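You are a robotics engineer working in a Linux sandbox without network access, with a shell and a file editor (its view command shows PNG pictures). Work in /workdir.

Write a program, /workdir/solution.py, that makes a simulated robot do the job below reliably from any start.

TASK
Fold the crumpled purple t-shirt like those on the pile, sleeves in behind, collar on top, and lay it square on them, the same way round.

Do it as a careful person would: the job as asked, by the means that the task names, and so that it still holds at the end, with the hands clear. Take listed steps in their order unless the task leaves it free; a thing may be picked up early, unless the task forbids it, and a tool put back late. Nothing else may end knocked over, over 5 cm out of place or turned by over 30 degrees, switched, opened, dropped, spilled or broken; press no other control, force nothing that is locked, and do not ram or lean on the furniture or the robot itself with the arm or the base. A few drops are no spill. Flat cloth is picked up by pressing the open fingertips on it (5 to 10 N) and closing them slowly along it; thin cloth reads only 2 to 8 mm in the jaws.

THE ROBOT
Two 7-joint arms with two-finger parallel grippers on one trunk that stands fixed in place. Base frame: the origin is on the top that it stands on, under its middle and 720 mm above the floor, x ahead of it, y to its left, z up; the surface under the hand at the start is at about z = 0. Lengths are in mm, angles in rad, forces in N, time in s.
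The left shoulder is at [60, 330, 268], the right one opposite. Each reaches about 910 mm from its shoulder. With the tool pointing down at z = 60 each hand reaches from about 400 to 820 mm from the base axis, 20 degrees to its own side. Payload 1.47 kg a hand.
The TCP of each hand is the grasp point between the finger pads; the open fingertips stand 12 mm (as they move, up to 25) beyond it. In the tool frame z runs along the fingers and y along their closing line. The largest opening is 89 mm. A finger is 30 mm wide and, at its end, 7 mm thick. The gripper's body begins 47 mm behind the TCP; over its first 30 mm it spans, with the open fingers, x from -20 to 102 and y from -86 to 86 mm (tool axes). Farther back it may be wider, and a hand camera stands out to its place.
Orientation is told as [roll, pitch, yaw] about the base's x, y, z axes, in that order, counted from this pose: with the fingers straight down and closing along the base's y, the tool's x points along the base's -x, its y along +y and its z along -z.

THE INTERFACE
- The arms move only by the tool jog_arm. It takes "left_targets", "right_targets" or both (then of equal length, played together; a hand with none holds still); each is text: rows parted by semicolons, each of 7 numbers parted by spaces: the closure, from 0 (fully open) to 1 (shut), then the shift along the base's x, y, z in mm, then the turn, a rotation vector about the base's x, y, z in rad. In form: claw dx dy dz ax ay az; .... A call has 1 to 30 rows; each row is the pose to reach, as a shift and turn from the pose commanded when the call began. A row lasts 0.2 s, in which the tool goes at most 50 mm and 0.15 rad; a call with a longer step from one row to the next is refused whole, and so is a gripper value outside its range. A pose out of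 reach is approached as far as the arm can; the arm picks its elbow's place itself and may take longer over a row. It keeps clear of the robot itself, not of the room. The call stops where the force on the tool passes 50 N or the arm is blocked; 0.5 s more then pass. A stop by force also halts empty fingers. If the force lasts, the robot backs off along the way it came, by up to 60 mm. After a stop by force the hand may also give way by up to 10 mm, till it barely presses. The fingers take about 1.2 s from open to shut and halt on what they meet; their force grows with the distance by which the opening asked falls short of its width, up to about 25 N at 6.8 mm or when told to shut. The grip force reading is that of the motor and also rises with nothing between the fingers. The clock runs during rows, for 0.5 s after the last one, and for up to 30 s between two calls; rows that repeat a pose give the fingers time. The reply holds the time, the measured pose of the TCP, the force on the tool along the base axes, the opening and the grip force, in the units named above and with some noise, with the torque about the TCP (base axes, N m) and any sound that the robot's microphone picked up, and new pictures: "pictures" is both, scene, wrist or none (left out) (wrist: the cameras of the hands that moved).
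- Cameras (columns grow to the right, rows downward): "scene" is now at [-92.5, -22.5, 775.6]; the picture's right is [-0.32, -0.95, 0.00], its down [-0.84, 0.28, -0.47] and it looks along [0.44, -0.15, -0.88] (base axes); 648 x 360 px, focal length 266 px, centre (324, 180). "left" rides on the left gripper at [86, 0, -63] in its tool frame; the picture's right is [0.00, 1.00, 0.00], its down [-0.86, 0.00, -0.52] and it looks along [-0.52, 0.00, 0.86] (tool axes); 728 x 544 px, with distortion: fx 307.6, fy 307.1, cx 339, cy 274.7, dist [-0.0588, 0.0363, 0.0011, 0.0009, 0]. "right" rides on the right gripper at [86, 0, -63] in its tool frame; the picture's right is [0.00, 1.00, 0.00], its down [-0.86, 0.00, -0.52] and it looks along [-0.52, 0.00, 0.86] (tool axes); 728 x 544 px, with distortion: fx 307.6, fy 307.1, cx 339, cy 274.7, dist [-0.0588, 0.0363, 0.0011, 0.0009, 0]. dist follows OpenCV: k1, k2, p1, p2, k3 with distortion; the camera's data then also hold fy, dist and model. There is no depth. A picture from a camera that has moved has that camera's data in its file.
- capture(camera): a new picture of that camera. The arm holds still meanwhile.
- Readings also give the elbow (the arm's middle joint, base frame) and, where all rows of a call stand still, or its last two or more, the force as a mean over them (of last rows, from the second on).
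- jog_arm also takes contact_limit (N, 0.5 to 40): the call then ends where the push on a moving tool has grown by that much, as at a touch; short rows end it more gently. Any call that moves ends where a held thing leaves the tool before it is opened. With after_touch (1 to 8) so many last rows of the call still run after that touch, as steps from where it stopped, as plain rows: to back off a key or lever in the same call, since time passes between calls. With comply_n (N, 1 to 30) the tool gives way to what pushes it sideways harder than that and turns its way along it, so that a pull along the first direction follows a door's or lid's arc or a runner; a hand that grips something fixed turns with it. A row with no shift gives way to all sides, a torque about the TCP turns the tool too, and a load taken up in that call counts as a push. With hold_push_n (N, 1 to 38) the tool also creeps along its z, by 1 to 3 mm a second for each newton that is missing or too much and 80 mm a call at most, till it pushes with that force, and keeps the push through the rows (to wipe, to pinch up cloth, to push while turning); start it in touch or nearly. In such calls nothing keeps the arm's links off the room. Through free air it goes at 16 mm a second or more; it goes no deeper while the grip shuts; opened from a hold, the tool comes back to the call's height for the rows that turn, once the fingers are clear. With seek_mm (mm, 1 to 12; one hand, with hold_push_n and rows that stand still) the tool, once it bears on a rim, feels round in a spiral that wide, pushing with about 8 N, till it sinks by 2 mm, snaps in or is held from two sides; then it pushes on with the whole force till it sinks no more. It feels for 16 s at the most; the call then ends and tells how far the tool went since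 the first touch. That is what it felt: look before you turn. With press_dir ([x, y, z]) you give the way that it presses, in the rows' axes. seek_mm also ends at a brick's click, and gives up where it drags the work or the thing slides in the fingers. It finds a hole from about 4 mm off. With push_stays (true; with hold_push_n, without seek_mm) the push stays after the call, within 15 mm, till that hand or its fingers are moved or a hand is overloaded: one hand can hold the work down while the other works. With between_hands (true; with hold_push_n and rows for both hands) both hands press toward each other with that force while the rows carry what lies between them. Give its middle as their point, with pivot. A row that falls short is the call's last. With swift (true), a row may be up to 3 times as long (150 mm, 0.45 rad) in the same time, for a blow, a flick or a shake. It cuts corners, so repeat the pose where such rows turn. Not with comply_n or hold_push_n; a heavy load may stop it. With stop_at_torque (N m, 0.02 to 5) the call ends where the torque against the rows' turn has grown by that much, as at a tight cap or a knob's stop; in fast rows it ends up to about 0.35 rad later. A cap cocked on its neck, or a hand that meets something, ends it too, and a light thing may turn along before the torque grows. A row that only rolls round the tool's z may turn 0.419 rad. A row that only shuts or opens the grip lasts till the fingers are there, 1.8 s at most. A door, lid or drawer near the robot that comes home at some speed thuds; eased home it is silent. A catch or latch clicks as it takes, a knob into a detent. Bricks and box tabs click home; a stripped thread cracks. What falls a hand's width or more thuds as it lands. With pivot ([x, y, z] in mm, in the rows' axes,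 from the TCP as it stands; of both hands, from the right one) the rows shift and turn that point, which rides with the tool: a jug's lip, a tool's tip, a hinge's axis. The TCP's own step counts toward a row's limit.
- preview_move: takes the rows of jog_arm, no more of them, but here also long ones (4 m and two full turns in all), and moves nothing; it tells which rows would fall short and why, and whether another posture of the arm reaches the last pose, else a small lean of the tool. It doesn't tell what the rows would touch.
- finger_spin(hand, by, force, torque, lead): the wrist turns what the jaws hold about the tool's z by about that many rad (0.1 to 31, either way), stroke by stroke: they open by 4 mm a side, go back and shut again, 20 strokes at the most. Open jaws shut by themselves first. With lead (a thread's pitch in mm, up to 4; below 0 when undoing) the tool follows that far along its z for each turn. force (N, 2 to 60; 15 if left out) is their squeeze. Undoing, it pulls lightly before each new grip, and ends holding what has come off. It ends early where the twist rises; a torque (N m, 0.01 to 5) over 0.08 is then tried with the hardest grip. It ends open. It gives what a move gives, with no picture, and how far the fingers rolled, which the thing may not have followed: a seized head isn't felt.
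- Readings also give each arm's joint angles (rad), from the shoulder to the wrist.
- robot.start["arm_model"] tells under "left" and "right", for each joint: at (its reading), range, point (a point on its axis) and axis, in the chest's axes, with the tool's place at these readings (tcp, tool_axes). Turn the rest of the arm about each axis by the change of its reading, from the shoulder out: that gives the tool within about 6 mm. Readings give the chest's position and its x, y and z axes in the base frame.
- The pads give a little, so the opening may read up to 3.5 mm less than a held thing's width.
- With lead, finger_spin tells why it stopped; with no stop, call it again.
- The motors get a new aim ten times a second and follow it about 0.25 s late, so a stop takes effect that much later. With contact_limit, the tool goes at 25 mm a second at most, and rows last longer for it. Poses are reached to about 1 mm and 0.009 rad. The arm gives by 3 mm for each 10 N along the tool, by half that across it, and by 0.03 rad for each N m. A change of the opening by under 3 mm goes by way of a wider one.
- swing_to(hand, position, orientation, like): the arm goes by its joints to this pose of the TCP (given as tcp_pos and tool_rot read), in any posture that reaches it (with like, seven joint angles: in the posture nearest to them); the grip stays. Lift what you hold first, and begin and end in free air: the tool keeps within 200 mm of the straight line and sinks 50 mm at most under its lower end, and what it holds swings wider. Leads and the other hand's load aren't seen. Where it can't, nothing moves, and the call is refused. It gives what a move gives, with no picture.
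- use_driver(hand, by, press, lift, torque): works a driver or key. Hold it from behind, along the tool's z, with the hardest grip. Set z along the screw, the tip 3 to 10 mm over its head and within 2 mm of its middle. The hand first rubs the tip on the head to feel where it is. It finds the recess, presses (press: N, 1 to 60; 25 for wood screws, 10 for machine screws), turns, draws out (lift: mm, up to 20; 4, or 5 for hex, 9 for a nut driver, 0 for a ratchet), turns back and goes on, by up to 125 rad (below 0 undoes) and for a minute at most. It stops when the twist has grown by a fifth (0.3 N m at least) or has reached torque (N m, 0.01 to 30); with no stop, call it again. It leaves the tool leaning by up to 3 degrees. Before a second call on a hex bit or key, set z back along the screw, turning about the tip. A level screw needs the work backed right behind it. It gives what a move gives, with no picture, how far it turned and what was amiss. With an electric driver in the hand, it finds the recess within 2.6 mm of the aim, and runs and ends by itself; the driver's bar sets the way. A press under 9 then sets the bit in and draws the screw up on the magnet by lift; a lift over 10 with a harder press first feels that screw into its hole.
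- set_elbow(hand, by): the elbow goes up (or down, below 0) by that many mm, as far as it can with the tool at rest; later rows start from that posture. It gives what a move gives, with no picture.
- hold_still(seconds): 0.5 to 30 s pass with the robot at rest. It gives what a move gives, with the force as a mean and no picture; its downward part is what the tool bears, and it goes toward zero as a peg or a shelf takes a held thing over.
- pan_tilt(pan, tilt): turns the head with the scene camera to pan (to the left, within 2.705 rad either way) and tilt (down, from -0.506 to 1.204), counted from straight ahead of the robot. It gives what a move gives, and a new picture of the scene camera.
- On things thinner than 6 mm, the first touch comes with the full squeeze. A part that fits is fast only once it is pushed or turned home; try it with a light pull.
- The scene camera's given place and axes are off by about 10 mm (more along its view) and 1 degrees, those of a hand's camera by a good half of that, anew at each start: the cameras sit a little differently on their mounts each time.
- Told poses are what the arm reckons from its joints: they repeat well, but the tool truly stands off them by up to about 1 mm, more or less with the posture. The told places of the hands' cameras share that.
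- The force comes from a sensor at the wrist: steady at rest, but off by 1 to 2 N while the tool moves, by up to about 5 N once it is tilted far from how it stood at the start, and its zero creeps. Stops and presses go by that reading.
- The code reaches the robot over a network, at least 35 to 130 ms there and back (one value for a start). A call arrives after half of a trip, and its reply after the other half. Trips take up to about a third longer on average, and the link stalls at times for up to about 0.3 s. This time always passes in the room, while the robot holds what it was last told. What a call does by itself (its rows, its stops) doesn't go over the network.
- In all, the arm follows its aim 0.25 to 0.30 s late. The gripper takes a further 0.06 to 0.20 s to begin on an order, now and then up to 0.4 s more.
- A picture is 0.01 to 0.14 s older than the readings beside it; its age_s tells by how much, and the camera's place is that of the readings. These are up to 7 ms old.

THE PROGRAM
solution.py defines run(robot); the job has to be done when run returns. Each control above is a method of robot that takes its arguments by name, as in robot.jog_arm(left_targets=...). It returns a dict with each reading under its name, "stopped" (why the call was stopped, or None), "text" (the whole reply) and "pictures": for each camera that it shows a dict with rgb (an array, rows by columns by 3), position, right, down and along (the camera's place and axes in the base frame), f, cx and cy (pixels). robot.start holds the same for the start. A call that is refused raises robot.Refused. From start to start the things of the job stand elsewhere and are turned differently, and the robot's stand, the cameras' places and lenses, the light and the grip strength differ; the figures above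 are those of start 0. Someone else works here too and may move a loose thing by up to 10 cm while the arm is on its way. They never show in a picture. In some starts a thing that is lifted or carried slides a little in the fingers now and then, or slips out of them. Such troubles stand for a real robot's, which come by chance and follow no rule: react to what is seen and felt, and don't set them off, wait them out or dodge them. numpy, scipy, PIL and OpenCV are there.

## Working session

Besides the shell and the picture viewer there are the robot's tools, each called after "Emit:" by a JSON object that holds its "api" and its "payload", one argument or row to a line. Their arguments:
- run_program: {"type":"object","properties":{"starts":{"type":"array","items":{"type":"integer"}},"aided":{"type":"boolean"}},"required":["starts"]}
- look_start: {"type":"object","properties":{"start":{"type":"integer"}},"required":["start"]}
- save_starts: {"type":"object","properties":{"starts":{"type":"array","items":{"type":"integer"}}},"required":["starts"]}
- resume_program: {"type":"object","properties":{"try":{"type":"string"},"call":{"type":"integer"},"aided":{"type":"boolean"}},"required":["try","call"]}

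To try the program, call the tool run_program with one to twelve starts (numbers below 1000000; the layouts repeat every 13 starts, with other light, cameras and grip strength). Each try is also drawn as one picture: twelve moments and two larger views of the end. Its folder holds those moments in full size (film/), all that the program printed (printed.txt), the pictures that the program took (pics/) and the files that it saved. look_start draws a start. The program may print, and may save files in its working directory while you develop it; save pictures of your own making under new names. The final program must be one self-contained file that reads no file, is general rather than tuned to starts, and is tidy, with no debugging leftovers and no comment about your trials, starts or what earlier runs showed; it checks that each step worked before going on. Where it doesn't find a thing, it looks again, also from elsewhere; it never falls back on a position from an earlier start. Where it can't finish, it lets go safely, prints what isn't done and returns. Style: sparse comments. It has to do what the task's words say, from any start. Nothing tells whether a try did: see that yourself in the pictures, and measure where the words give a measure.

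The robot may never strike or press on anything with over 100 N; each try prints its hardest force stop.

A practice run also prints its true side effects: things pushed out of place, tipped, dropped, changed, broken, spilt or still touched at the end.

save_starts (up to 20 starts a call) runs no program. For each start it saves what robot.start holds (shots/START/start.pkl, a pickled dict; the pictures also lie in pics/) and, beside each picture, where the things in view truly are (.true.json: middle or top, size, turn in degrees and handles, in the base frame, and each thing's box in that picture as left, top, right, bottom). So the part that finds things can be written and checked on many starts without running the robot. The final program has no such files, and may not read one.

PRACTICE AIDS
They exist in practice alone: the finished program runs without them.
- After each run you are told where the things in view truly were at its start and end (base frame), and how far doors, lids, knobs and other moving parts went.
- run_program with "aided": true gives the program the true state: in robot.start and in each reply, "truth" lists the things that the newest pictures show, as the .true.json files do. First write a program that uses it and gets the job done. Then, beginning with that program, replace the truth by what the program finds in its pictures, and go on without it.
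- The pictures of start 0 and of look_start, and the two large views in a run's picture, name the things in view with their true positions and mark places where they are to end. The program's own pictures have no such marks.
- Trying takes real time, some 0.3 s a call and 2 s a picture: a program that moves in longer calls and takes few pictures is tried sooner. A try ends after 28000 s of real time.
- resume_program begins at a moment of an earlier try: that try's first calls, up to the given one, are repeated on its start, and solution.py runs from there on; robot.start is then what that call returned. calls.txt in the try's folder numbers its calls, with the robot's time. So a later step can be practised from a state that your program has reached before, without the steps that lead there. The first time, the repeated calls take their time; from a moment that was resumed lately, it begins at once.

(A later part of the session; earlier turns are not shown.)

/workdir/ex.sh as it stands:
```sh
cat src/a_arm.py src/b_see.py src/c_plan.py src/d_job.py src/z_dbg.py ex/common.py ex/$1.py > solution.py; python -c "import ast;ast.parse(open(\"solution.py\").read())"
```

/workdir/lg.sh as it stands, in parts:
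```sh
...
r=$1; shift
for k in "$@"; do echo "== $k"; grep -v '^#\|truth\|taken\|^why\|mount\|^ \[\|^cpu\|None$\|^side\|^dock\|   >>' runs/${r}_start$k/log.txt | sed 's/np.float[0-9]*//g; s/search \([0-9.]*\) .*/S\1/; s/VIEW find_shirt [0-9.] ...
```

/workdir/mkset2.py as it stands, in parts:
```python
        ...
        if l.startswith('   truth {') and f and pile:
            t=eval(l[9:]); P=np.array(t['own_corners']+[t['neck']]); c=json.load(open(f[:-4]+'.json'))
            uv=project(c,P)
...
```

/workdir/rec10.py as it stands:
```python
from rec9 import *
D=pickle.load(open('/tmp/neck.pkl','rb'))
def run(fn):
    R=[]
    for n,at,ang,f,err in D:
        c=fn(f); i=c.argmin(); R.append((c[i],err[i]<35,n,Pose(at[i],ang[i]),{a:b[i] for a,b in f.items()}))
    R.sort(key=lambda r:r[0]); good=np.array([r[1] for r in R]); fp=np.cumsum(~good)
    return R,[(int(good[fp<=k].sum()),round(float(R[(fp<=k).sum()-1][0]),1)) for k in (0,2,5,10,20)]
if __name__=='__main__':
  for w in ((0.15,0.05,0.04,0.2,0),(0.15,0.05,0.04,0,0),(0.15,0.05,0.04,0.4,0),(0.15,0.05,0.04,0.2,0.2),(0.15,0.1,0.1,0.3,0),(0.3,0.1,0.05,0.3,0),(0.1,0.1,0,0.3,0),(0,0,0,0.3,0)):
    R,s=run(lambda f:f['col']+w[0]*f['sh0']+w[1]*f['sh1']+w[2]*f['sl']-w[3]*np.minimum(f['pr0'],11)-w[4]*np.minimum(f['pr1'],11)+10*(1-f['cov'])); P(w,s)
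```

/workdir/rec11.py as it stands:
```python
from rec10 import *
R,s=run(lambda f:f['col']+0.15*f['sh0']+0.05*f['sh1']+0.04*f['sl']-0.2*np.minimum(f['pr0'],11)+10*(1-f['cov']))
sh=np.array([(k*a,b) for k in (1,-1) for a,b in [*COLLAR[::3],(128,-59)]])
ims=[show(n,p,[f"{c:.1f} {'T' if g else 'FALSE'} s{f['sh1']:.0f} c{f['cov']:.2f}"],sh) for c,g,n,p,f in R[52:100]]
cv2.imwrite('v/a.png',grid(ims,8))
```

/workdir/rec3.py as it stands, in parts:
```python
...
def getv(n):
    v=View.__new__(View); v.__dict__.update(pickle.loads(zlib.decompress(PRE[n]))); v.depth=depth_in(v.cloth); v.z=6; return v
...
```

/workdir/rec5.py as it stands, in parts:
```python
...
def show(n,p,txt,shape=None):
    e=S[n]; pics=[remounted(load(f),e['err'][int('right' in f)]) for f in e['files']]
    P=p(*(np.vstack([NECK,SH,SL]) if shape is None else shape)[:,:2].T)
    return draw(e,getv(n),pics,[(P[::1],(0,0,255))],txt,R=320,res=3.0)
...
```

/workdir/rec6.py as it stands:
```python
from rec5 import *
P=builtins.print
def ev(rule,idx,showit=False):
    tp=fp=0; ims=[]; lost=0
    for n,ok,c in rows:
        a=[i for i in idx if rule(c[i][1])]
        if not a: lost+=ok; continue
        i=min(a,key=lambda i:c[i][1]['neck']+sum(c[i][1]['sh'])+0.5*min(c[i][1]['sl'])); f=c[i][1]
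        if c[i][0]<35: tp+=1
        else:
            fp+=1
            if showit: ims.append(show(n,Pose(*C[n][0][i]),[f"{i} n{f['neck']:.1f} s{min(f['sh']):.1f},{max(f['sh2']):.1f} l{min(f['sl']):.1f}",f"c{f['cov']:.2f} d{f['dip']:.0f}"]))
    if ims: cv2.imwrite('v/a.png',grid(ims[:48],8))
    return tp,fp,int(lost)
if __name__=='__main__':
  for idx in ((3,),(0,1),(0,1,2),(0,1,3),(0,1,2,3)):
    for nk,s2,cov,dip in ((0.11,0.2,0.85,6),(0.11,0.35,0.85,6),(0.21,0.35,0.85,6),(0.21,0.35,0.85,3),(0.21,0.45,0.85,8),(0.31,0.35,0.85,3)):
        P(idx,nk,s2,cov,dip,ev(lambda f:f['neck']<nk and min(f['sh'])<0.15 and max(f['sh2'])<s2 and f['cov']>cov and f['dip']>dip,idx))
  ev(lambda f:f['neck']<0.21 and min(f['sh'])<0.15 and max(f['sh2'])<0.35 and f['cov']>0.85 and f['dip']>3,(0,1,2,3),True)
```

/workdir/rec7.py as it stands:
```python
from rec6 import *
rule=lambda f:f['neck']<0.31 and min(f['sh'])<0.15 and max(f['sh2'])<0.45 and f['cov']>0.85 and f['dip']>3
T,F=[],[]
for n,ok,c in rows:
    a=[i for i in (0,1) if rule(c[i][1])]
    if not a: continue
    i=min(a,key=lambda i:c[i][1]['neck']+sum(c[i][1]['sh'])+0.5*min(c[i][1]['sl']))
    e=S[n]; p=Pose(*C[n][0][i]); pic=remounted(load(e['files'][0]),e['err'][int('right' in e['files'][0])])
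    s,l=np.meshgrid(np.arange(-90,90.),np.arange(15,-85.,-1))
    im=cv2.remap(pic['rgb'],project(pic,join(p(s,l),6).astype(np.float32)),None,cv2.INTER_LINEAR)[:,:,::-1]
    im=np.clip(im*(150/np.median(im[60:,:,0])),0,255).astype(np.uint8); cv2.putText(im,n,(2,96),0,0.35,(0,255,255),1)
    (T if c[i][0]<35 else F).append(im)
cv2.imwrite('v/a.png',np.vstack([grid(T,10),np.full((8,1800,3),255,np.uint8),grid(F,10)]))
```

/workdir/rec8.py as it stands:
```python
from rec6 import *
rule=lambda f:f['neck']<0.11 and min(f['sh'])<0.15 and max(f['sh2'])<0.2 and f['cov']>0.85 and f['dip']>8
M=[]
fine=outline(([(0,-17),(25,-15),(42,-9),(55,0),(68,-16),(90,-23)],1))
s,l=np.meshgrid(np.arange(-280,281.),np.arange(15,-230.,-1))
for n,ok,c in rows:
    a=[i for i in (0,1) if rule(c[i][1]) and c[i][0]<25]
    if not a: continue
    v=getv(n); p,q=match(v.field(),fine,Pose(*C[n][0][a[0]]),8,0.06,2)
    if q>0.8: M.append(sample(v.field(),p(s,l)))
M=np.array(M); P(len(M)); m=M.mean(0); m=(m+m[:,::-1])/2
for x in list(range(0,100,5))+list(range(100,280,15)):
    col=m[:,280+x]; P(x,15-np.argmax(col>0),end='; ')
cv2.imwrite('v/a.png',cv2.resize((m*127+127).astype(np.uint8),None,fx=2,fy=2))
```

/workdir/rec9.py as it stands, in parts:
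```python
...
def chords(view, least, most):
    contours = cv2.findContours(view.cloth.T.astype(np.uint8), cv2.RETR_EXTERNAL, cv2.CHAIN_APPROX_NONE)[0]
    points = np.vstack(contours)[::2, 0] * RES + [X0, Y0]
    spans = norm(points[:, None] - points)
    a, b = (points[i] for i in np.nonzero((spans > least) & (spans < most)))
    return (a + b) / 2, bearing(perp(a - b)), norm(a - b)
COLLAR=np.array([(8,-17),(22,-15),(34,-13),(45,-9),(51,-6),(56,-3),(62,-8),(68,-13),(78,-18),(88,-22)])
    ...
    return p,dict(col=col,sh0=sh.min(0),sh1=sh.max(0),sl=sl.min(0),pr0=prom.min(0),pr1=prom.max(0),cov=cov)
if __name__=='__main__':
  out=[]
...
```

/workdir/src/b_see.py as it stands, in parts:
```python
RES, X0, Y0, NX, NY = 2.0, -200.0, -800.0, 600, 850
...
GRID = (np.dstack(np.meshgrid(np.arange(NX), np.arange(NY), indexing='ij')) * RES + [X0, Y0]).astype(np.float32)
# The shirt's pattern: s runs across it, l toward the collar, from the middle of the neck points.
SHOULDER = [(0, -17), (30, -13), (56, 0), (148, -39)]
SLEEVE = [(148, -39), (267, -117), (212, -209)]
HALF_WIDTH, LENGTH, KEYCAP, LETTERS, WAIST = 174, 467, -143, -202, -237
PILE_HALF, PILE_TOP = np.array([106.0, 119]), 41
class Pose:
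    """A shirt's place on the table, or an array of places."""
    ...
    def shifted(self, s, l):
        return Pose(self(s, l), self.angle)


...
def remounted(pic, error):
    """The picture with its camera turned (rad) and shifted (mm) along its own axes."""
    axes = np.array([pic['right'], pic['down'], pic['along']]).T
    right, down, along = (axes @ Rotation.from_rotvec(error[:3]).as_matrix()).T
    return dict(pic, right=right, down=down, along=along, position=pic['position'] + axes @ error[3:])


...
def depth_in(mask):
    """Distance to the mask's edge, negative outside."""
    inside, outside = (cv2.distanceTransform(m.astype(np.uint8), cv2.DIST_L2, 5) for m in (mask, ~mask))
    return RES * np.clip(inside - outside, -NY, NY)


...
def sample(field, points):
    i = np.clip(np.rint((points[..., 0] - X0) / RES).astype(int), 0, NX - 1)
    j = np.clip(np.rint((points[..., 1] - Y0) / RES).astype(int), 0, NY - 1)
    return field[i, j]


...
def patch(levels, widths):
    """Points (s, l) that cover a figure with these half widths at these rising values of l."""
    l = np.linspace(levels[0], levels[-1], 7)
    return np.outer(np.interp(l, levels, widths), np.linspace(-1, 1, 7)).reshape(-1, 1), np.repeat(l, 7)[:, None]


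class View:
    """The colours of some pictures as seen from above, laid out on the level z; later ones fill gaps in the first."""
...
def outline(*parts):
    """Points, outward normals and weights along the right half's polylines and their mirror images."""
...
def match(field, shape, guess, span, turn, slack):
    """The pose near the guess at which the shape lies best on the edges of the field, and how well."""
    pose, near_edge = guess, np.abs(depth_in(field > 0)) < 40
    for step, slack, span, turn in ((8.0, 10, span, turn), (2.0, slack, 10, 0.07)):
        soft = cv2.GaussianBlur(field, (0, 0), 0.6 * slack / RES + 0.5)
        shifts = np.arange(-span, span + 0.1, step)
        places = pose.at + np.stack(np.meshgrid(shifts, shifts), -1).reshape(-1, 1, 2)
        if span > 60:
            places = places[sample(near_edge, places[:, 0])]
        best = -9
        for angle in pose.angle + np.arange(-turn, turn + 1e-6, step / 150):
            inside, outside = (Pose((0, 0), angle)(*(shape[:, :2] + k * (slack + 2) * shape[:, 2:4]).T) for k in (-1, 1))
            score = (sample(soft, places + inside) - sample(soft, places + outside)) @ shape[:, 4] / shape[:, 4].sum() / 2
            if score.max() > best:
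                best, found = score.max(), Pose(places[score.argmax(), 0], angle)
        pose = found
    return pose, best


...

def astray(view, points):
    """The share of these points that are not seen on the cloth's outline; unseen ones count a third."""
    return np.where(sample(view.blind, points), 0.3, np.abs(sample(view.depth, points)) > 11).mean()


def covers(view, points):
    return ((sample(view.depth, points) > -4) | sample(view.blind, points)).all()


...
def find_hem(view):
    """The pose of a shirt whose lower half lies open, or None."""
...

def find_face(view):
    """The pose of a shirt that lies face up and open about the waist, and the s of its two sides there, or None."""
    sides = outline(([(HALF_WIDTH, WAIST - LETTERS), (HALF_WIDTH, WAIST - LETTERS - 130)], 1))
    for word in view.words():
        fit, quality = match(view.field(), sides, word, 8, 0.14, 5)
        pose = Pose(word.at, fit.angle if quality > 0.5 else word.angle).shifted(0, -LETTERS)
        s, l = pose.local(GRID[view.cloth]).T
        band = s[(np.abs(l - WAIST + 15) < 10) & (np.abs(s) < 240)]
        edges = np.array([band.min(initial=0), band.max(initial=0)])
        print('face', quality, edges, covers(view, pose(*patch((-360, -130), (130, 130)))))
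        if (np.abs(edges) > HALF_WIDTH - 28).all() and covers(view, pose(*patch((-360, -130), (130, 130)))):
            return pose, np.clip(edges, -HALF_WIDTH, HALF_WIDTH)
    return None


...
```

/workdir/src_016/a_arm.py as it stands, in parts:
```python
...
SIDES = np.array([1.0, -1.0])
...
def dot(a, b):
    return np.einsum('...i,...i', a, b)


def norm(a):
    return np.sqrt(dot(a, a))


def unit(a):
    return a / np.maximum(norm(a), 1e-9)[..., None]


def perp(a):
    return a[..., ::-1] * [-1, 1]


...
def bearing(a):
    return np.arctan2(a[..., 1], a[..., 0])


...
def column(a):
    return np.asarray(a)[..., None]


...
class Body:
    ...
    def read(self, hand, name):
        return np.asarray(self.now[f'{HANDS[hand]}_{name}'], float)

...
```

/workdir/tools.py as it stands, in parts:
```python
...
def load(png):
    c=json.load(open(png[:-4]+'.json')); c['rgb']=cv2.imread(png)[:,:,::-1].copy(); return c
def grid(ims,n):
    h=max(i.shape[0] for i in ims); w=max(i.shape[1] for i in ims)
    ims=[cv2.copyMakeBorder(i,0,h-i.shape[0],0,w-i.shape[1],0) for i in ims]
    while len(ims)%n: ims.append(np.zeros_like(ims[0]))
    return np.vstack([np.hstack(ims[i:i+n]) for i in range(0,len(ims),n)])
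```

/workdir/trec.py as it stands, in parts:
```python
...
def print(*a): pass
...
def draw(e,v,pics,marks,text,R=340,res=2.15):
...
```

View /workdir/v/a.png

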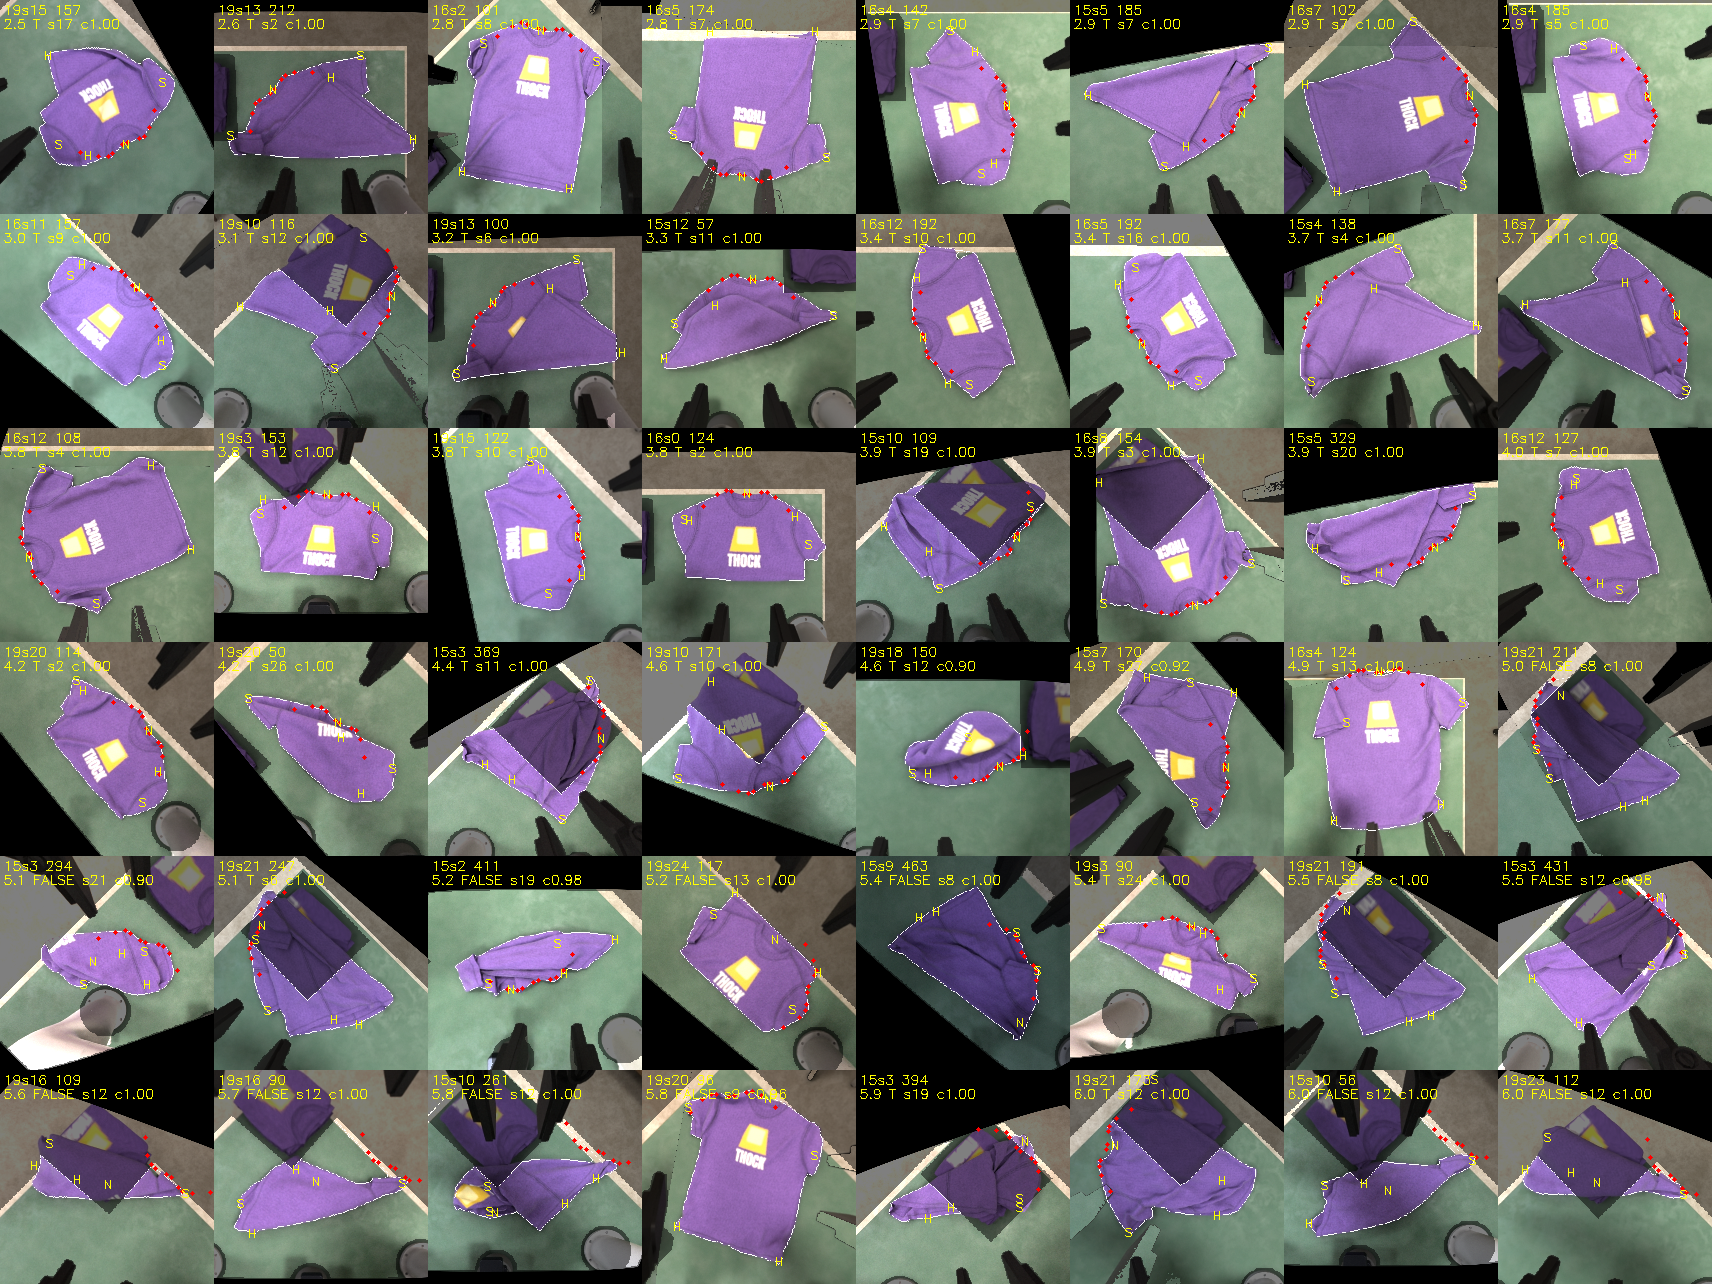

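```bash
cd /workdir && cat > rec12.py <<'E'
from rec9 import *
def hem(v):
    at,ang,span=chords(v,300,366)
    if not len(at): return None
    p=Pose(at,ang)
    def off(s,l,cap,unseen):
        P=p(column(s)*span/2,column(l)); return np.where(sample(v.blind,P),unseen,np.minimum(np.abs(sample(v.depth,P)),cap))
    bottom=off(np.linspace(-.9,.9,11),np.zeros(11),30,10).mean(0)
    l=np.array([20,45,70,100,130,160,190.]); sides=np.array([off(np.full(7,k),l,30,12).mean(0) for k in (1,-1)])
    Q=p(*patch((25,280),(135,135))); cov=((sample(v.depth,Q)>-4)|sample(v.blind,Q)).mean(0)
    return p,dict(b=bottom,s0=sides.min(0),s1=sides.max(0),cov=cov,span=span)
if __name__=='__main__':
  R=[]; miss=[]
  for n in PRE:
    v=getv(n); r=hem(v); H=np.array(S[n]['truth']['own_corners'])[:2,:2]
    if not r: continue
    p,f=r; c=f['b']+0.5*f['s0']+0.3*f['s1']+30*(1-f['cov'])+np.abs(f['span']-345)/12; i=c.argmin(); q=Pose(p.at[i],p.angle[i])
    K=q(np.array([1,-1])*f['span'][i]/2,0); e=min(norm(K-H).max(),norm(K-H[::-1]).max())
    R.append((c[i],e,n,q,{a:b[i] for a,b in f.items()},norm(H[0]-H[1])))
  R.sort(key=lambda r:r[0])
  P([(round(float(r[0]),1),int(r[1])) for r in R[:90]])
  P('old',sum(find_hem(getv(r[2])) is not None for r in R[:90]))
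  k=next(i for i,r in enumerate(R) if r[0]>4.5)
  cv2.imwrite('v/a.png',grid([show(n,p,[f"{c:.1f} e{e:.0f} b{f['b']:.0f} s{f['s0']:.0f},{f['s1']:.0f} {f['span']:.0f}"],np.array([(k*f['span']/2,l) for k in (1,-1) for l in (0,50,100,150,200)])) for c,e,n,p,f,_ in R[k:k+48]],8))
E
python rec12.py
```

```text
[(6.0, 18), (7.0, 25), (7.3, 15), (8.1, 335), (8.7, 5), (8.7, 5), (8.7, 30), (8.9, 274), (9.4, 8), (9.4, 6), (9.5, 7), (9.6, 353), (10.0, 1), (10.0, 5), (10.2, 329), (10.2, 328), (10.4, 5), (10.5, 5), (10.9, 3), (11.0, 7), (11.2, 10), (11.2, 2), (11.4, 6), (11.4, 5), (11.4, 6), (11.7, 337), (11.7, 340), (11.7, 266), (11.8, 25), (11.9, 343), (12.1, 7), (12.1, 13), (12.2, 9), (12.4, 359), (12.5, 248), (12.6, 197), (12.7, 166), (12.8, 334), (12.8, 360), (13.0, 10), (13.1, 8), (13.1, 340), (13.2, 327), (13.2, 27), (13.3, 14), (13.3, 360), (13.3, 245), (13.5, 179), (13.5, 166), (13.5, 10), (13.8, 13), (14.1, 7), (14.2, 285), (14.3, 336), (14.3, 297), (14.6, 7), (14.6, 312), (14.8, 457), (14.9, 178), (15.1, 2), (15.2, 16), (15.6, 257), (15.6, 341), (15.7, 295), (15.7, 294), (15.8, 5), (15.9, 392), (16.0, 247), (16.1, 342), (16.2, 296), (16.5, 397), (16.7, 287), (16.9, 396), (16.9, 328), (17.0, 88), (17.2, 337), (17.4, 162), (17.5, 252), (17.6, 163), (17.7, 164), (17.9, 102), (18.0, 334), (18.0, 399), (18.1, 159), (18.2, 407), (18.2, 137), (18.3, 314), (18.3, 261), (18.4, 277), (18.4, 406)]
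old 41
```

View /workdir/v/a.png

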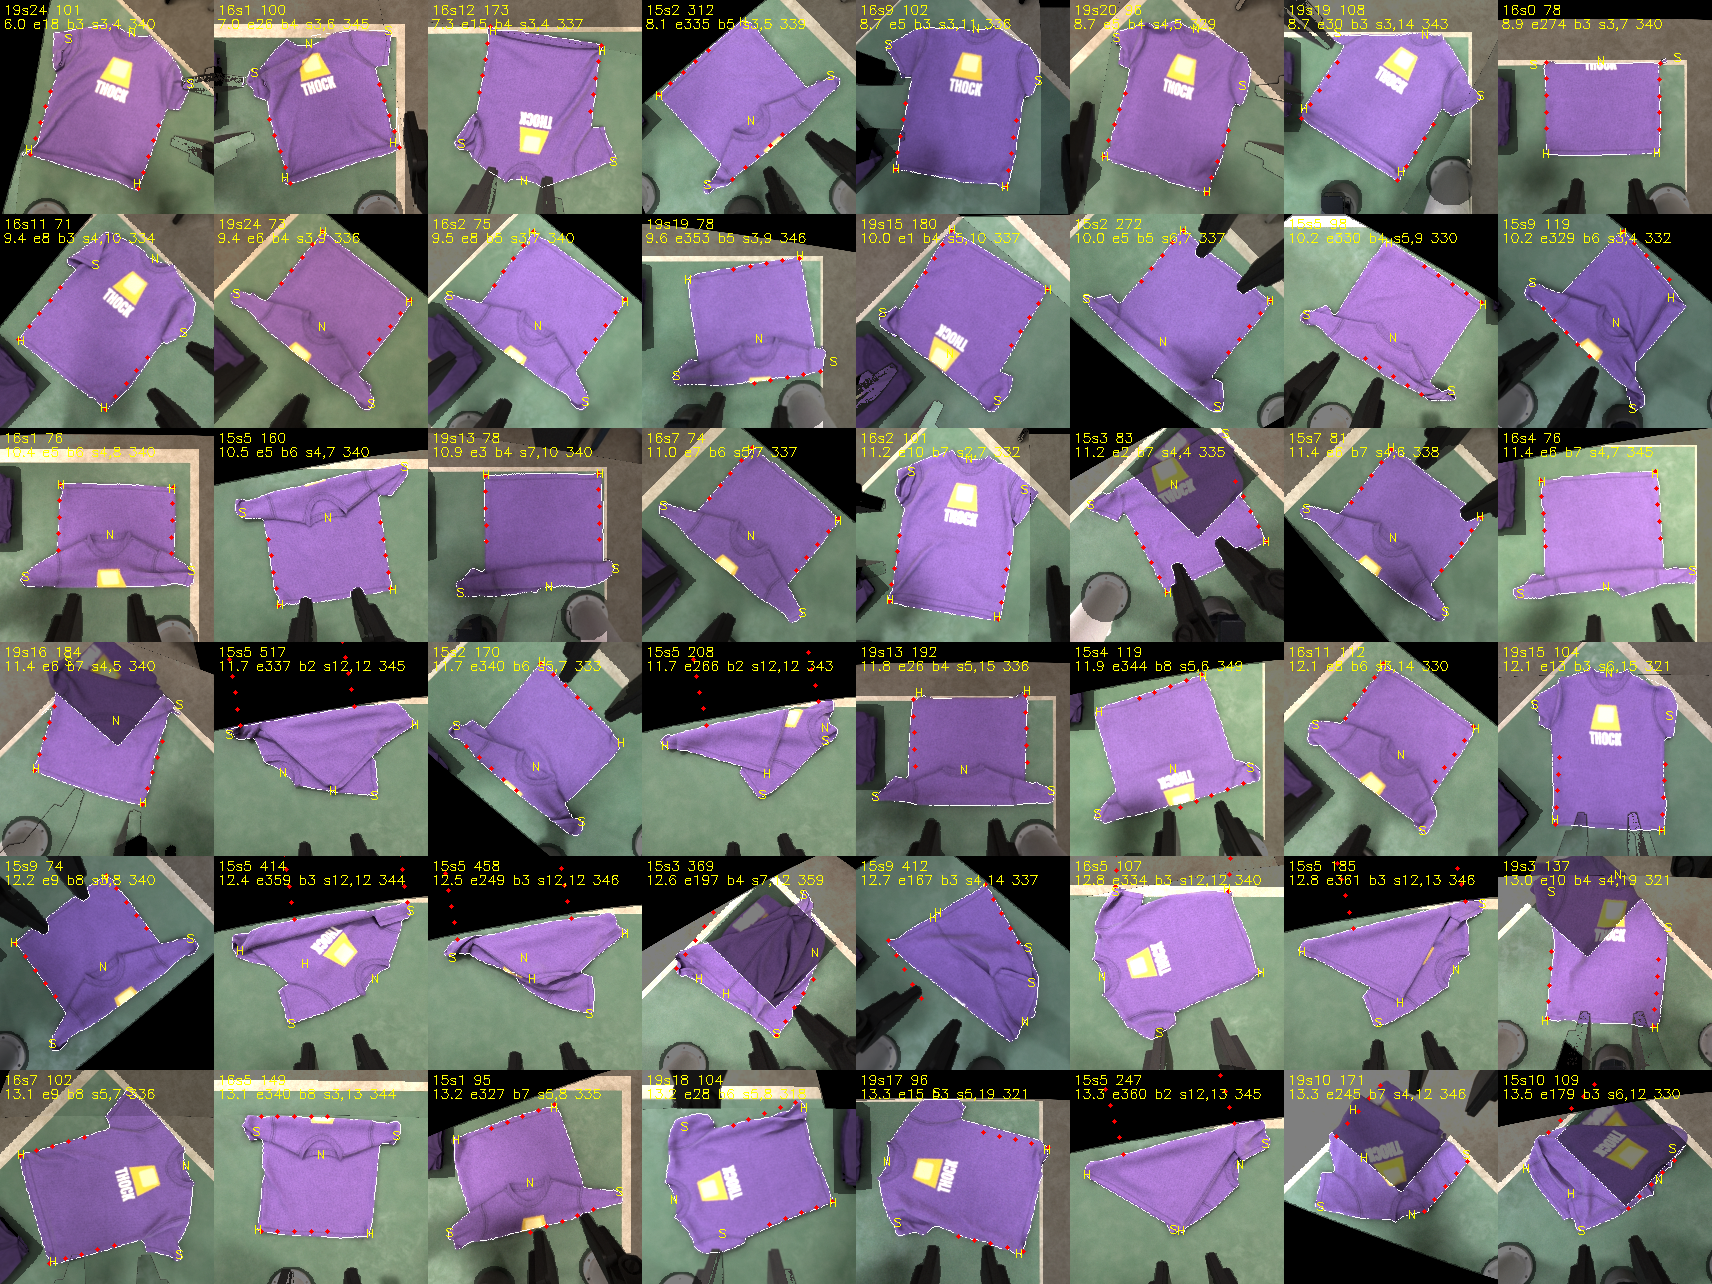

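```bash
cd /workdir && cat > rec12.py <<'E'
from rec9 import *
def hem(v):
    at,ang,span=chords(v,295,366)
    if not len(at): return None
    p=Pose(at,ang)
    def off(s,l,cap,unseen):
        P=p(column(s)*span/2,column(l)); return np.where(sample(v.blind,P),unseen,np.minimum(np.abs(sample(v.depth,P)),cap))
    x=np.linspace(-.9,.9,11)
    bottom=off(x,-8*(1-x*x),30,14).mean(0)
    l=np.array([20,45,70,100,130,160.]); sides=np.array([off(np.full(6,k),l,30,18).mean(0) for k in (1,-1)])
    Q=p(*patch((25,280),(135,135))); cov=((sample(v.depth,Q)>-4)|sample(v.blind,Q)).mean(0)
    hull=cv2.convexHull(GRID[v.cloth])[:,0]; beyond=-dot(hull[:,None]-p.at,p.l).min(0)
    return p,dict(b=bottom,s0=sides.min(0),s1=sides.max(0),cov=cov,span=span,be=beyond)
if __name__=='__main__':
  R=[]; miss=[]
  for n in PRE:
    v=getv(n); r=hem(v); H=np.array(S[n]['truth']['own_corners'])[:2,:2]
    if not r: continue
    p,f=r; c=f['b']+0.5*f['s0']+0.3*f['s1']+30*(1-f['cov'])+np.abs(f['span']-340)/15+np.maximum(f['be']-20,0)/3; i=c.argmin(); q=Pose(p.at[i],p.angle[i])
    K=q(np.array([1,-1])*f['span'][i]/2,0); e=min(norm(K-H).max(),norm(K-H[::-1]).max())
    R.append((c[i],e,n,q,{a:b[i] for a,b in f.items()},norm(H[0]-H[1])))
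  R.sort(key=lambda r:r[0])
  P([(round(float(r[0]),1),int(r[1])) for r in R[:90]])
  k=30
  cv2.imwrite('v/a.png',grid([show(n,p,[f"{c:.1f} e{e:.0f} b{f['b']:.0f} s{f['s0']:.0f},{f['s1']:.0f} {f['span']:.0f}"],np.array([(k*f['span']/2,l) for k in (1,-1) for l in (0,50,100,150,200)])) for c,e,n,p,f,_ in R[k:k+40]],8))
E
python rec12.py
```

```text
[(5.3, 6), (5.7, 7), (5.8, 15), (5.9, 7), (6.3, 6), (6.3, 7), (6.4, 5), (6.5, 10), (6.6, 6), (6.7, 11), (6.8, 5), (7.0, 22), (7.2, 4), (7.3, 8), (7.5, 7), (7.5, 5), (7.6, 8), (7.6, 4), (7.6, 10), (7.6, 14), (7.9, 21), (8.4, 5), (8.7, 13), (8.8, 30), (8.8, 8), (9.0, 6), (9.2, 312), (9.3, 7), (9.4, 7), (9.6, 6), (9.6, 7), (9.9, 11), (10.0, 25), (10.0, 4), (10.0, 9), (10.3, 6), (10.4, 17), (10.5, 11), (10.5, 327), (10.6, 7), (10.9, 9), (12.7, 27), (12.9, 12), (13.0, 166), (13.7, 324), (13.7, 328), (14.3, 18), (14.4, 200), (14.5, 78), (14.5, 22), (14.9, 328), (14.9, 34), (15.6, 167), (15.7, 42), (15.7, 40), (15.8, 143), (16.3, 2), (16.6, 139), (17.1, 189), (17.3, 30), (17.7, 144), (18.1, 19), (18.3, 34), (18.5, 161), (18.6, 314), (18.9, 292), (18.9, 237), (19.2, 190), (19.6, 141), (19.8, 180), (19.8, 12), (19.9, 141), (19.9, 242), (19.9, 138), (20.0, 249), (20.1, 179), (20.4, 327), (20.7, 314), (20.7, 109), (20.8, 319), (20.9, 21), (20.9, 8), (20.9, 11), (21.1, 33), (21.1, 185), (21.1, 182), (21.1, 24), (21.1, 346), (21.2, 326), (21.6, 106)]
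```

View /workdir/v/a.png

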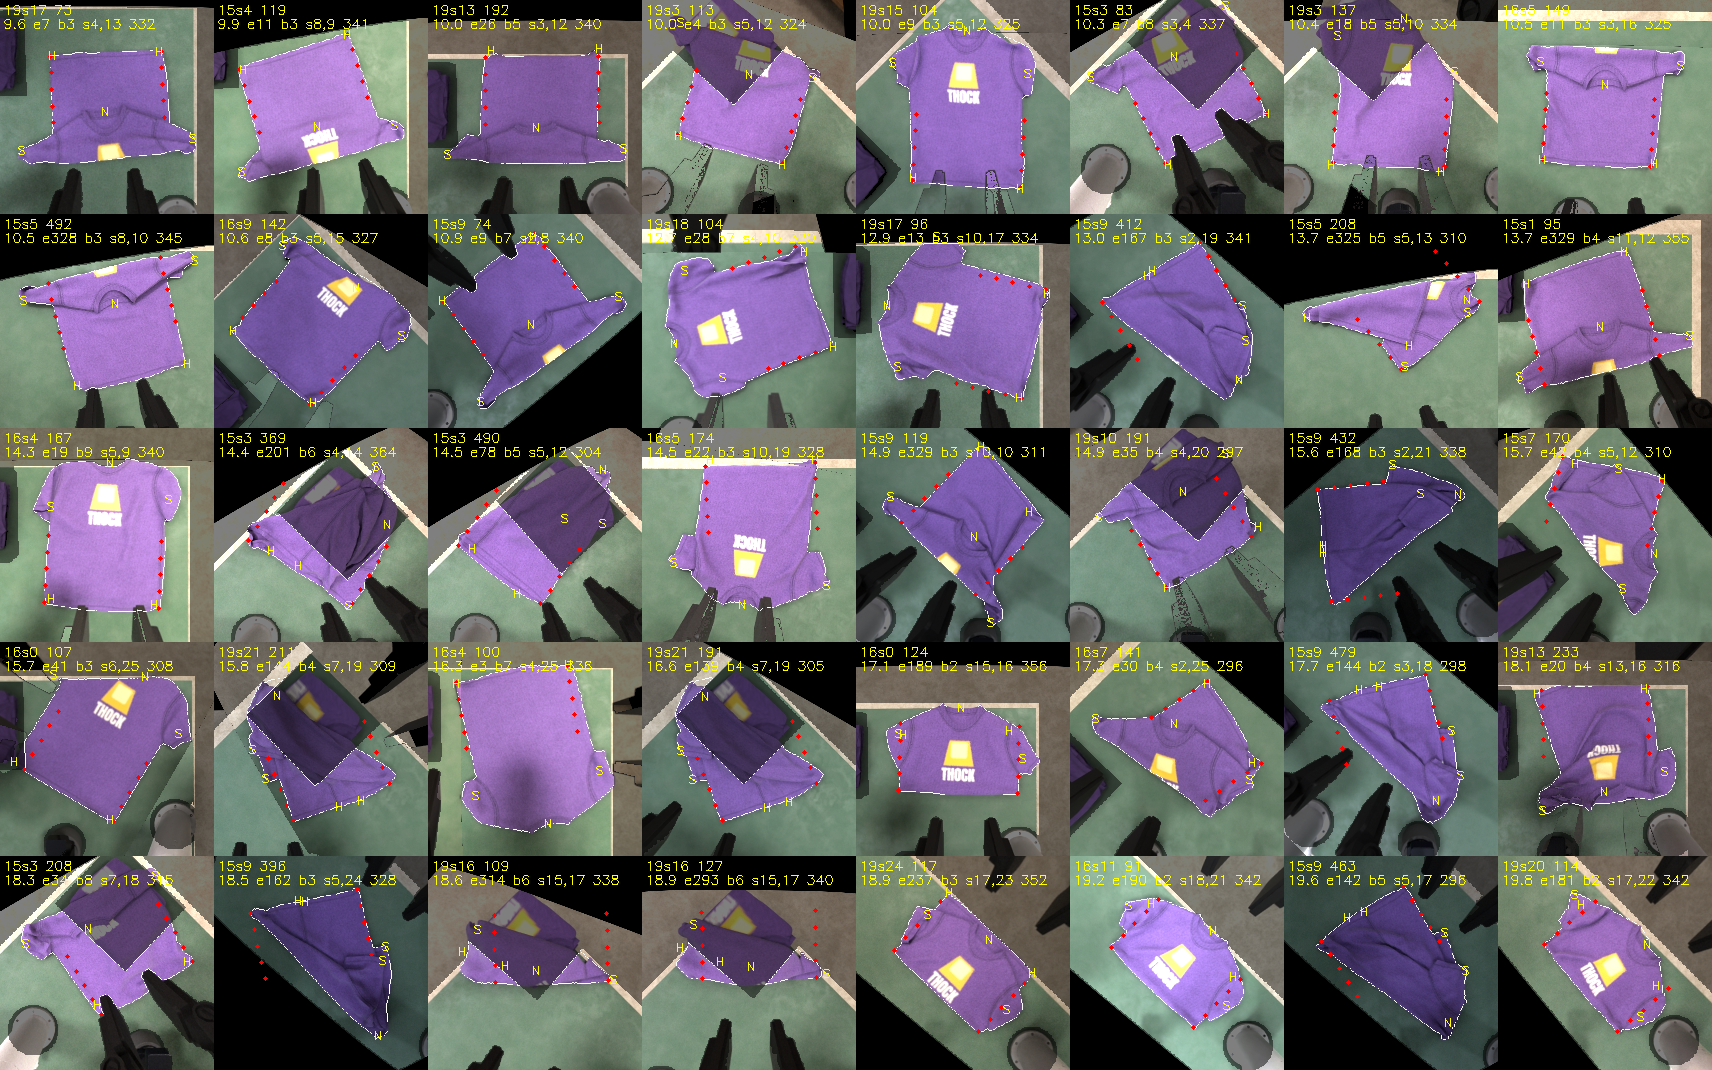

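```bash
cd /workdir && python - <<'E'
import re
s=open('src/b_see.py').read()
a=s.index('def astray(view'); b=s.index('def find_face')
new='''def uncovered(view, points):
    """The share of these points at which no cloth lies."""
    return ((sample(view.depth, points) < -4) & ~sample(view.blind, points)).mean(0)


def astray(view, points, cap, unseen):
    """How far these points are from the cloth's outline."""
    return np.where(sample(view.blind, points), unseen, np.minimum(np.abs(sample(view.depth, points)), cap))


def chords(view, least, most):
    """The middles and lengths of all lines from one point of the cloth's outline to another, within these lengths."""
    contours = cv2.findContours(view.cloth.T.astype(np.uint8), cv2.RETR_EXTERNAL, cv2.CHAIN_APPROX_NONE)[0]
    points = np.vstack(contours)[::2, 0] * RES + [X0, Y0]
    spans = norm(points[:, None] - points)
    a, b = (points[i] for i in np.nonzero((spans > least) & (spans < most)))
    return Pose((a + b) / 2, bearing(perp(a - b))), norm(a - b)


def cheapest(poses, costs, limit):
    if not len(costs) or costs.min() > limit:
        return None
    return Pose(poses.at[costs.argmin()], poses.angle[costs.argmin()])


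def find_shoulders(view):
    """The pose of a shirt whose collar and shoulders lie open, unless it is folded in half; or None."""
    poses = chords(view, 100, 122)[0].shifted(0, 3)
    collar, shoulder, sleeve = (
        np.array([astray(view, poses(k * line[:, :1], line[:, 1:]), cap, unseen) for k in SIDES])
        for line, cap, unseen in ((COLLAR, 15, 7), (SHOULDER, 40, 12), (SLEEVE, 30, 15)))
    peaks = [[-0.5, 1, -0.5] @ sample(view.depth, poses(k * column([32, 56, 80]), -8)) for k in SIDES]
    costs = (np.sqrt((collar ** 2).mean((0, 1))) - 0.2 * np.min(peaks, 0, initial=11)
             + [0.15, 0.05] @ np.sort(shoulder.mean(1), 0) + 0.04 * sleeve.mean(1).min(0)
             + 10 * uncovered(view, poses(*patch((-150, -75), (120, 120)))))
    pose = cheapest(poses, costs, 5)
    return pose if pose and uncovered(view, pose([-80, 0, 80], -285)) < 1 else None


def find_hem(view):
    """The pose of a shirt whose lower half lies open, or None."""
    poses, spans = chords(view, 295, 366)
    across, hull = column(np.linspace(-0.9, 0.9, 11)), cv2.convexHull(GRID[view.cloth])
    hem = astray(view, poses(across * spans / 2, 8 * across ** 2 - 8), 30, 14).mean(0)
    sides = [astray(view, poses(k * spans / 2, column(np.linspace(20, 160, 6))), 30, 18).mean(0) for k in SIDES]
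    beyond = np.max([dot(hull - poses(k * spans / 2, 0), unit(k * poses.s - poses.l)).max(0) for k in (1, 0, -1)], 0)
    costs = (hem + [0.35, 0.15] @ np.sort(sides, 0) + np.abs(spans - 340) / 15 + np.maximum(beyond - 15, 0) / 3
             + 30 * uncovered(view, poses(*patch((25, 280), (135, 135)))))
    pose = cheapest(poses, costs, 13)
    return pose and pose.shifted(0, LENGTH - 6)


'''
s=s[:a]+new+s[b:]
s=s.replace('''SHOULDER = [(0, -17), (30, -13), (56, 0), (148, -39)]
SLEEVE = [(148, -39), (267, -117), (212, -209)]
''','''COLLAR = np.array([(8, -17), (22, -15), (34, -13), (45, -9), (51, -6), (56, -3), (62, -8), (68, -13), (78, -18)])
SHOULDER = np.array([(95, -25), (112, -33), (130, -40), (145, -46)])
SLEEVE = np.array([(170, -58), (200, -77), (228, -100), (255, -120), (243, -150), (228, -180)])
''')
s=s.replace('''        print('face', quality, edges, covers(view, pose(*patch((-360, -130), (130, 130)))))
        if (np.abs(edges) > HALF_WIDTH - 28).all() and covers(view, pose(*patch((-360, -130), (130, 130)))):''','''        print('face', quality, edges, uncovered(view, pose(*patch((-360, -130), (130, 130)))))
        if (np.abs(edges) > HALF_WIDTH - 28).all() and not uncovered(view, pose(*patch((-360, -130), (130, 130)))):''')
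a=s.index('    pose, near_edge = guess'); 
s=s.replace("    pose, near_edge = guess, np.abs(depth_in(field > 0)) < 40\n","    pose = guess\n").replace("        if span > 60:\n            places = places[sample(near_edge, places[:, 0])]\n","")
open('src/b_see.py','w').write(s)
E
cat > rec3.py <<'E'
import sys,pickle,zlib,time,builtins
from trec import *
P=builtins.print
S={e['name']:e for e in pickle.load(open('set.pkl','rb'))}
PRE={**pickle.load(open('pre0.pkl','rb')),**pickle.load(open('pre1.pkl','rb'))}
def getv(n):
    v=View.__new__(View); v.__dict__.update(pickle.loads(zlib.decompress(PRE[n]))); v.depth=depth_in(v.cloth); v.z=6; return v
def show(n,marks,txt,res=3.0):
    e=S[n]; pics=[remounted(load(f),e['err'][int('right' in f)]) for f in e['files']]
    return draw(e,getv(n),pics,marks,txt,R=320,res=res)
E
cat > rec4.py <<'E'
from rec3 import *
import trec
last=[]; ch=trec.cheapest
def cheap(p,c,l): last.append(c.min() if len(c) else 99); return ch(p,c,l+3*(l>10))
trec.cheapest=cheap
A,B=[],[]
for n in PRE:
    v=getv(n); t=S[n]['truth']; last.clear()
    p=find_shoulders(v); q=find_hem(v); H=np.array(t['own_corners'])[:2,:2]
    if p: A.append((round(float(last[0]),1),int(norm(p(0,-20)-t['neck'][:2])),n))
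    if q: K=q(np.array([170,-170]),6-LENGTH); B.append((round(float(last[1]),1),int(min(norm(K-H).max(),norm(K-H[::-1]).max())),n))
P(len(A),[a for a in sorted(A) if a[1]>30]); P(len(B),sorted(B)[34:],[a for a in sorted(B)[:34] if a[1]>35])
import resource; P(resource.getrusage(0).ru_maxrss)
E
rm rec5.py rec6.py rec7.py rec8.py rec9.py rec10.py rec11.py rec12.py; time python rec4.py
```

```text
63 [(4.9, 163, '15s3 294')]
75 [(8.4, 9, '15s2 272'), (8.6, 13, '19s24 101'), (9.0, 30, '19s13 192'), (9.2, 15, '19s17 96'), (9.4, 10, '15s9 74'), (9.5, 7, '15s3 83'), (9.9, 165, '15s9 412'), (10.2, 17, '15s1 95'), (10.2, 25, '16s5 174'), (11.0, 320, '15s5 208'), (11.3, 27, '16s0 107'), (11.4, 21, '19s10 191'), (11.8, 20, '16s4 167'), (11.8, 35, '19s18 104'), (12.1, 22, '15s5 492'), (12.1, 188, '15s3 369'), (12.2, 159, '19s21 211'), (12.2, 168, '15s9 432'), (12.5, 98, '15s3 490'), (12.6, 156, '19s21 191'), (12.7, 189, '16s0 124'), (13.1, 239, '19s24 117'), (13.2, 4, '16s4 100'), (13.2, 46, '16s7 141'), (13.2, 56, '15s7 170'), (13.5, 30, '19s13 233'), (13.5, 180, '19s20 114'), (13.6, 75, '15s9 119'), (13.7, 180, '19s20 133'), (13.7, 190, '16s11 91'), (14.0, 165, '15s9 479'), (14.5, 167, '15s9 396'), (14.7, 138, '15s8 200'), (14.8, 21, '15s5 269'), (14.8, 38, '15s3 208'), (15.2, 280, '19s16 109'), (15.4, 184, '16s9 119'), (15.4, 230, '19s19 125'), (15.5, 52, '15s5 433'), (15.5, 332, '16s5 107'), (16.0, 34, '15s8 234')] []
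212880
real	0m16.390s
user	0m16.033s
sys	0m0.662s
```

```bash
cd /workdir && cat fin.py; python fin.py v/a.png 019 3 19 15 17 20 24; grep -h '^inspect\|^half' runs/019_start{3,19,15,17,20,24,21}/log.txt | sed 's/np.float[0-9]*//g; s/\([0-9]\.[0-9][0-9]\)[0-9]*/\1/g'; grep -A2 'search 9.97' runs/019_start13/log.txt
```

```text
import sys,re,glob,json
from tools import *
# fin.py out run starts: the last pictures of the packet on the pile, in the pile's frame
out,run=sys.argv[1],sys.argv[2]; ims=[]
for k in sys.argv[3].split(','):
    d=f'runs/{run}_start{k}'; T=open(d+'/log.txt').read(); m=re.search(r'mount_errors \[\[(.*?)\]\n \[(.*?)\]\]',T)
    err=np.array([[float(x) for x in g.split()] for g in m.groups()])/[57,57,57,1,1,1]
    exec(''.join(open(f'src/{n}.py').read() for n in ('a_arm','b_see')))
    pics=sorted(glob.glob(d+'/pics/*.png')); nums=[int(p.split('/')[-1][:3]) for p in pics if 'scene' not in p]; caps=[x for x in nums if nums.count(x)==1]
    for l in T.split('\n'):
        if '>> taken' in l: n=caps.pop(0)
        m=re.match(r'   truth pile (\[.*\]) (.*)',l)
        if m and eval(m.group(1))[2]>20: pile=(*eval(m.group(1))[:2],float(m.group(2)))
        if l.startswith('inspect'):
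            f=[p for p in pics if int(p.split('/')[-1][:3])==n][-1]; pic=remounted(load(f),err[int('right' in f)])
            P=Pose(pile[:2],np.radians(pile[2]+90)); r=0.75; u=np.arange(-180,180,r); S,L=np.meshgrid(u,-u)
            uv=project(pic,join(P(S,L),55).astype(np.float32)); im=cv2.remap(pic['rgb'],uv,None,cv2.INTER_CUBIC)[:,:,::-1].copy()
            im=np.clip(im*(150/np.median(im[140:340,140:340].max(2))),0,255).astype(np.uint8)
            for sx in (-1,1):
                for sy in (-1,1): cv2.drawMarker(im,(int((180+sx*107.5)/r),int((180+sy*122)/r)),(0,255,255),0,12)
            cv2.putText(im,f's{k} {n}',(3,14),0,0.5,(0,255,255),1); ims.append(im)
cv2.imwrite(out,grid(ims,min(4,len(ims)))); print(len(ims))
1
half -249.12 1.79 2.23 -178.68 191.85 -218.45 211.68
inspect [-113.35 -132.38] [ 96.35 123.41] [[0.18, 0.06, 0.47], [0.31, 0.05, 0.06], [0.56, 0.05, 0.07], [0.4, 0.1, 0.13]] [(0.24)]
half -448.77 -9.32 0.57 -175.39 181.12 -216.20 256.75
half -238.37 8.62 1.71 -179.70 180.73 -229.08 215.01
inspect [ -96.49 -130.1 ] [109.78 121.99] [[0.12, 0.2, 0.18], [0.4, 0.24, 0.08], [0.46, 0.39, 0.25], [0.16, 0.13, 0.08]] [(0.34)]
half -265.97 44.12 1.38 -235.25 307.64 -236.65 308.17
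half -472.08 9.01 1.80 -135.93 201.53 -221.90 212.64
half -248.78 13.57 1.72 -182.15 180.64 -239.18 217.06
half -329.70 24.61 87.33 -94.90 136.50 -209.66 209.08
half -316.26 37.02 20.79 -138.39 175.83 -205.56 196.61
half -477.83 -88.23 1.06 -167.95 178.85 -231.96 224.63
half -241.32 8.79 2.47 -176.90 183.18 -229.56 224.35
inspect [-121.21 -141.37] [ 98.98 114.98] [[0.17, 0.04, 0.41], [0.63, 0.37, 0.07], [0.93, 0.51, 0.26], [0.29, 0.1, 0.09]] [(0.53)]
half -481.18 -1.78 1.78 -176.56 169.73 -208.88 230.36
half -242.53 11.26 1.18 -171.45 187.80 -219.75 229.68
inspect [ -99.95 -130.93] [110.93 124.56] [[0.23, 0.11, 0.44], [0.25, 0.04, 0.0], [0.5, 0.18, 0.29], [0.21, 0.04, -0.0]] [(0.45)]
half -261.48 30.49 1.58 -242.57 290.94 -243.07 290.94
half -473.33 -6.36 2.68 -140.01 194.51 -225.49 205.19
half -253.35 8.95 2.84 -184.15 175.08 -245.35 205.00
half -255.89 -2.77 3.13 -183.70 171.35 -247.10 204.37
inspect [-115.25 -126.71] [106.18 125.8 ] [[0.28, 0.45, 0.36], [0.39, 0.23, 0.16], [0.32, 0.03, 0.25], [0.01, 0.45, 0.35]] [(0.42)]
half -202.86 -40.07 4.23 -263.70 191.02 -263.70 251.71
half -459.22 -6.38 2.07 -182.29 161.47 -219.41 220.99
half -233.73 17.36 0.80 -179.87 192.41 -222.64 221.03
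inspect [-106.74 -128.92] [111.91 123.04] [[0.17, 0.19, 0.35], [0.03, 0.3, 0.18], [0.41, 0.22, 0.16], [0.25, 0.04, 0.09]] [(0.51)]
half -260.61 4.42 36.86 -172.87 194.28 -191.60 256.95
half -247.99 3.86 2.76 -165.95 183.35 -195.82 221.29
inspect [-114.72 -144.51] [104.93 118.64] [[0.01, 0.14, 0.49], [0.36, 0.33, 0.08], [1.06, 0.33, 0.06], [0.04, 0.43, 0.06]] [(0.59)]
search 9.97 ground 0.04 [ 462. -155.] -16 [90.   -1.    3.14  3.14]
why 2:strain0=5.7(q7 0.5) 3:strain1=3.5(q7 3.1) 4:strain1=3.5(q7 3.1) 5:strain1=1.9(q7 2.9)
search 1.70 ground 0.04 [ 371. -371.] -69 [-0.91  0.28  0.  ]
```

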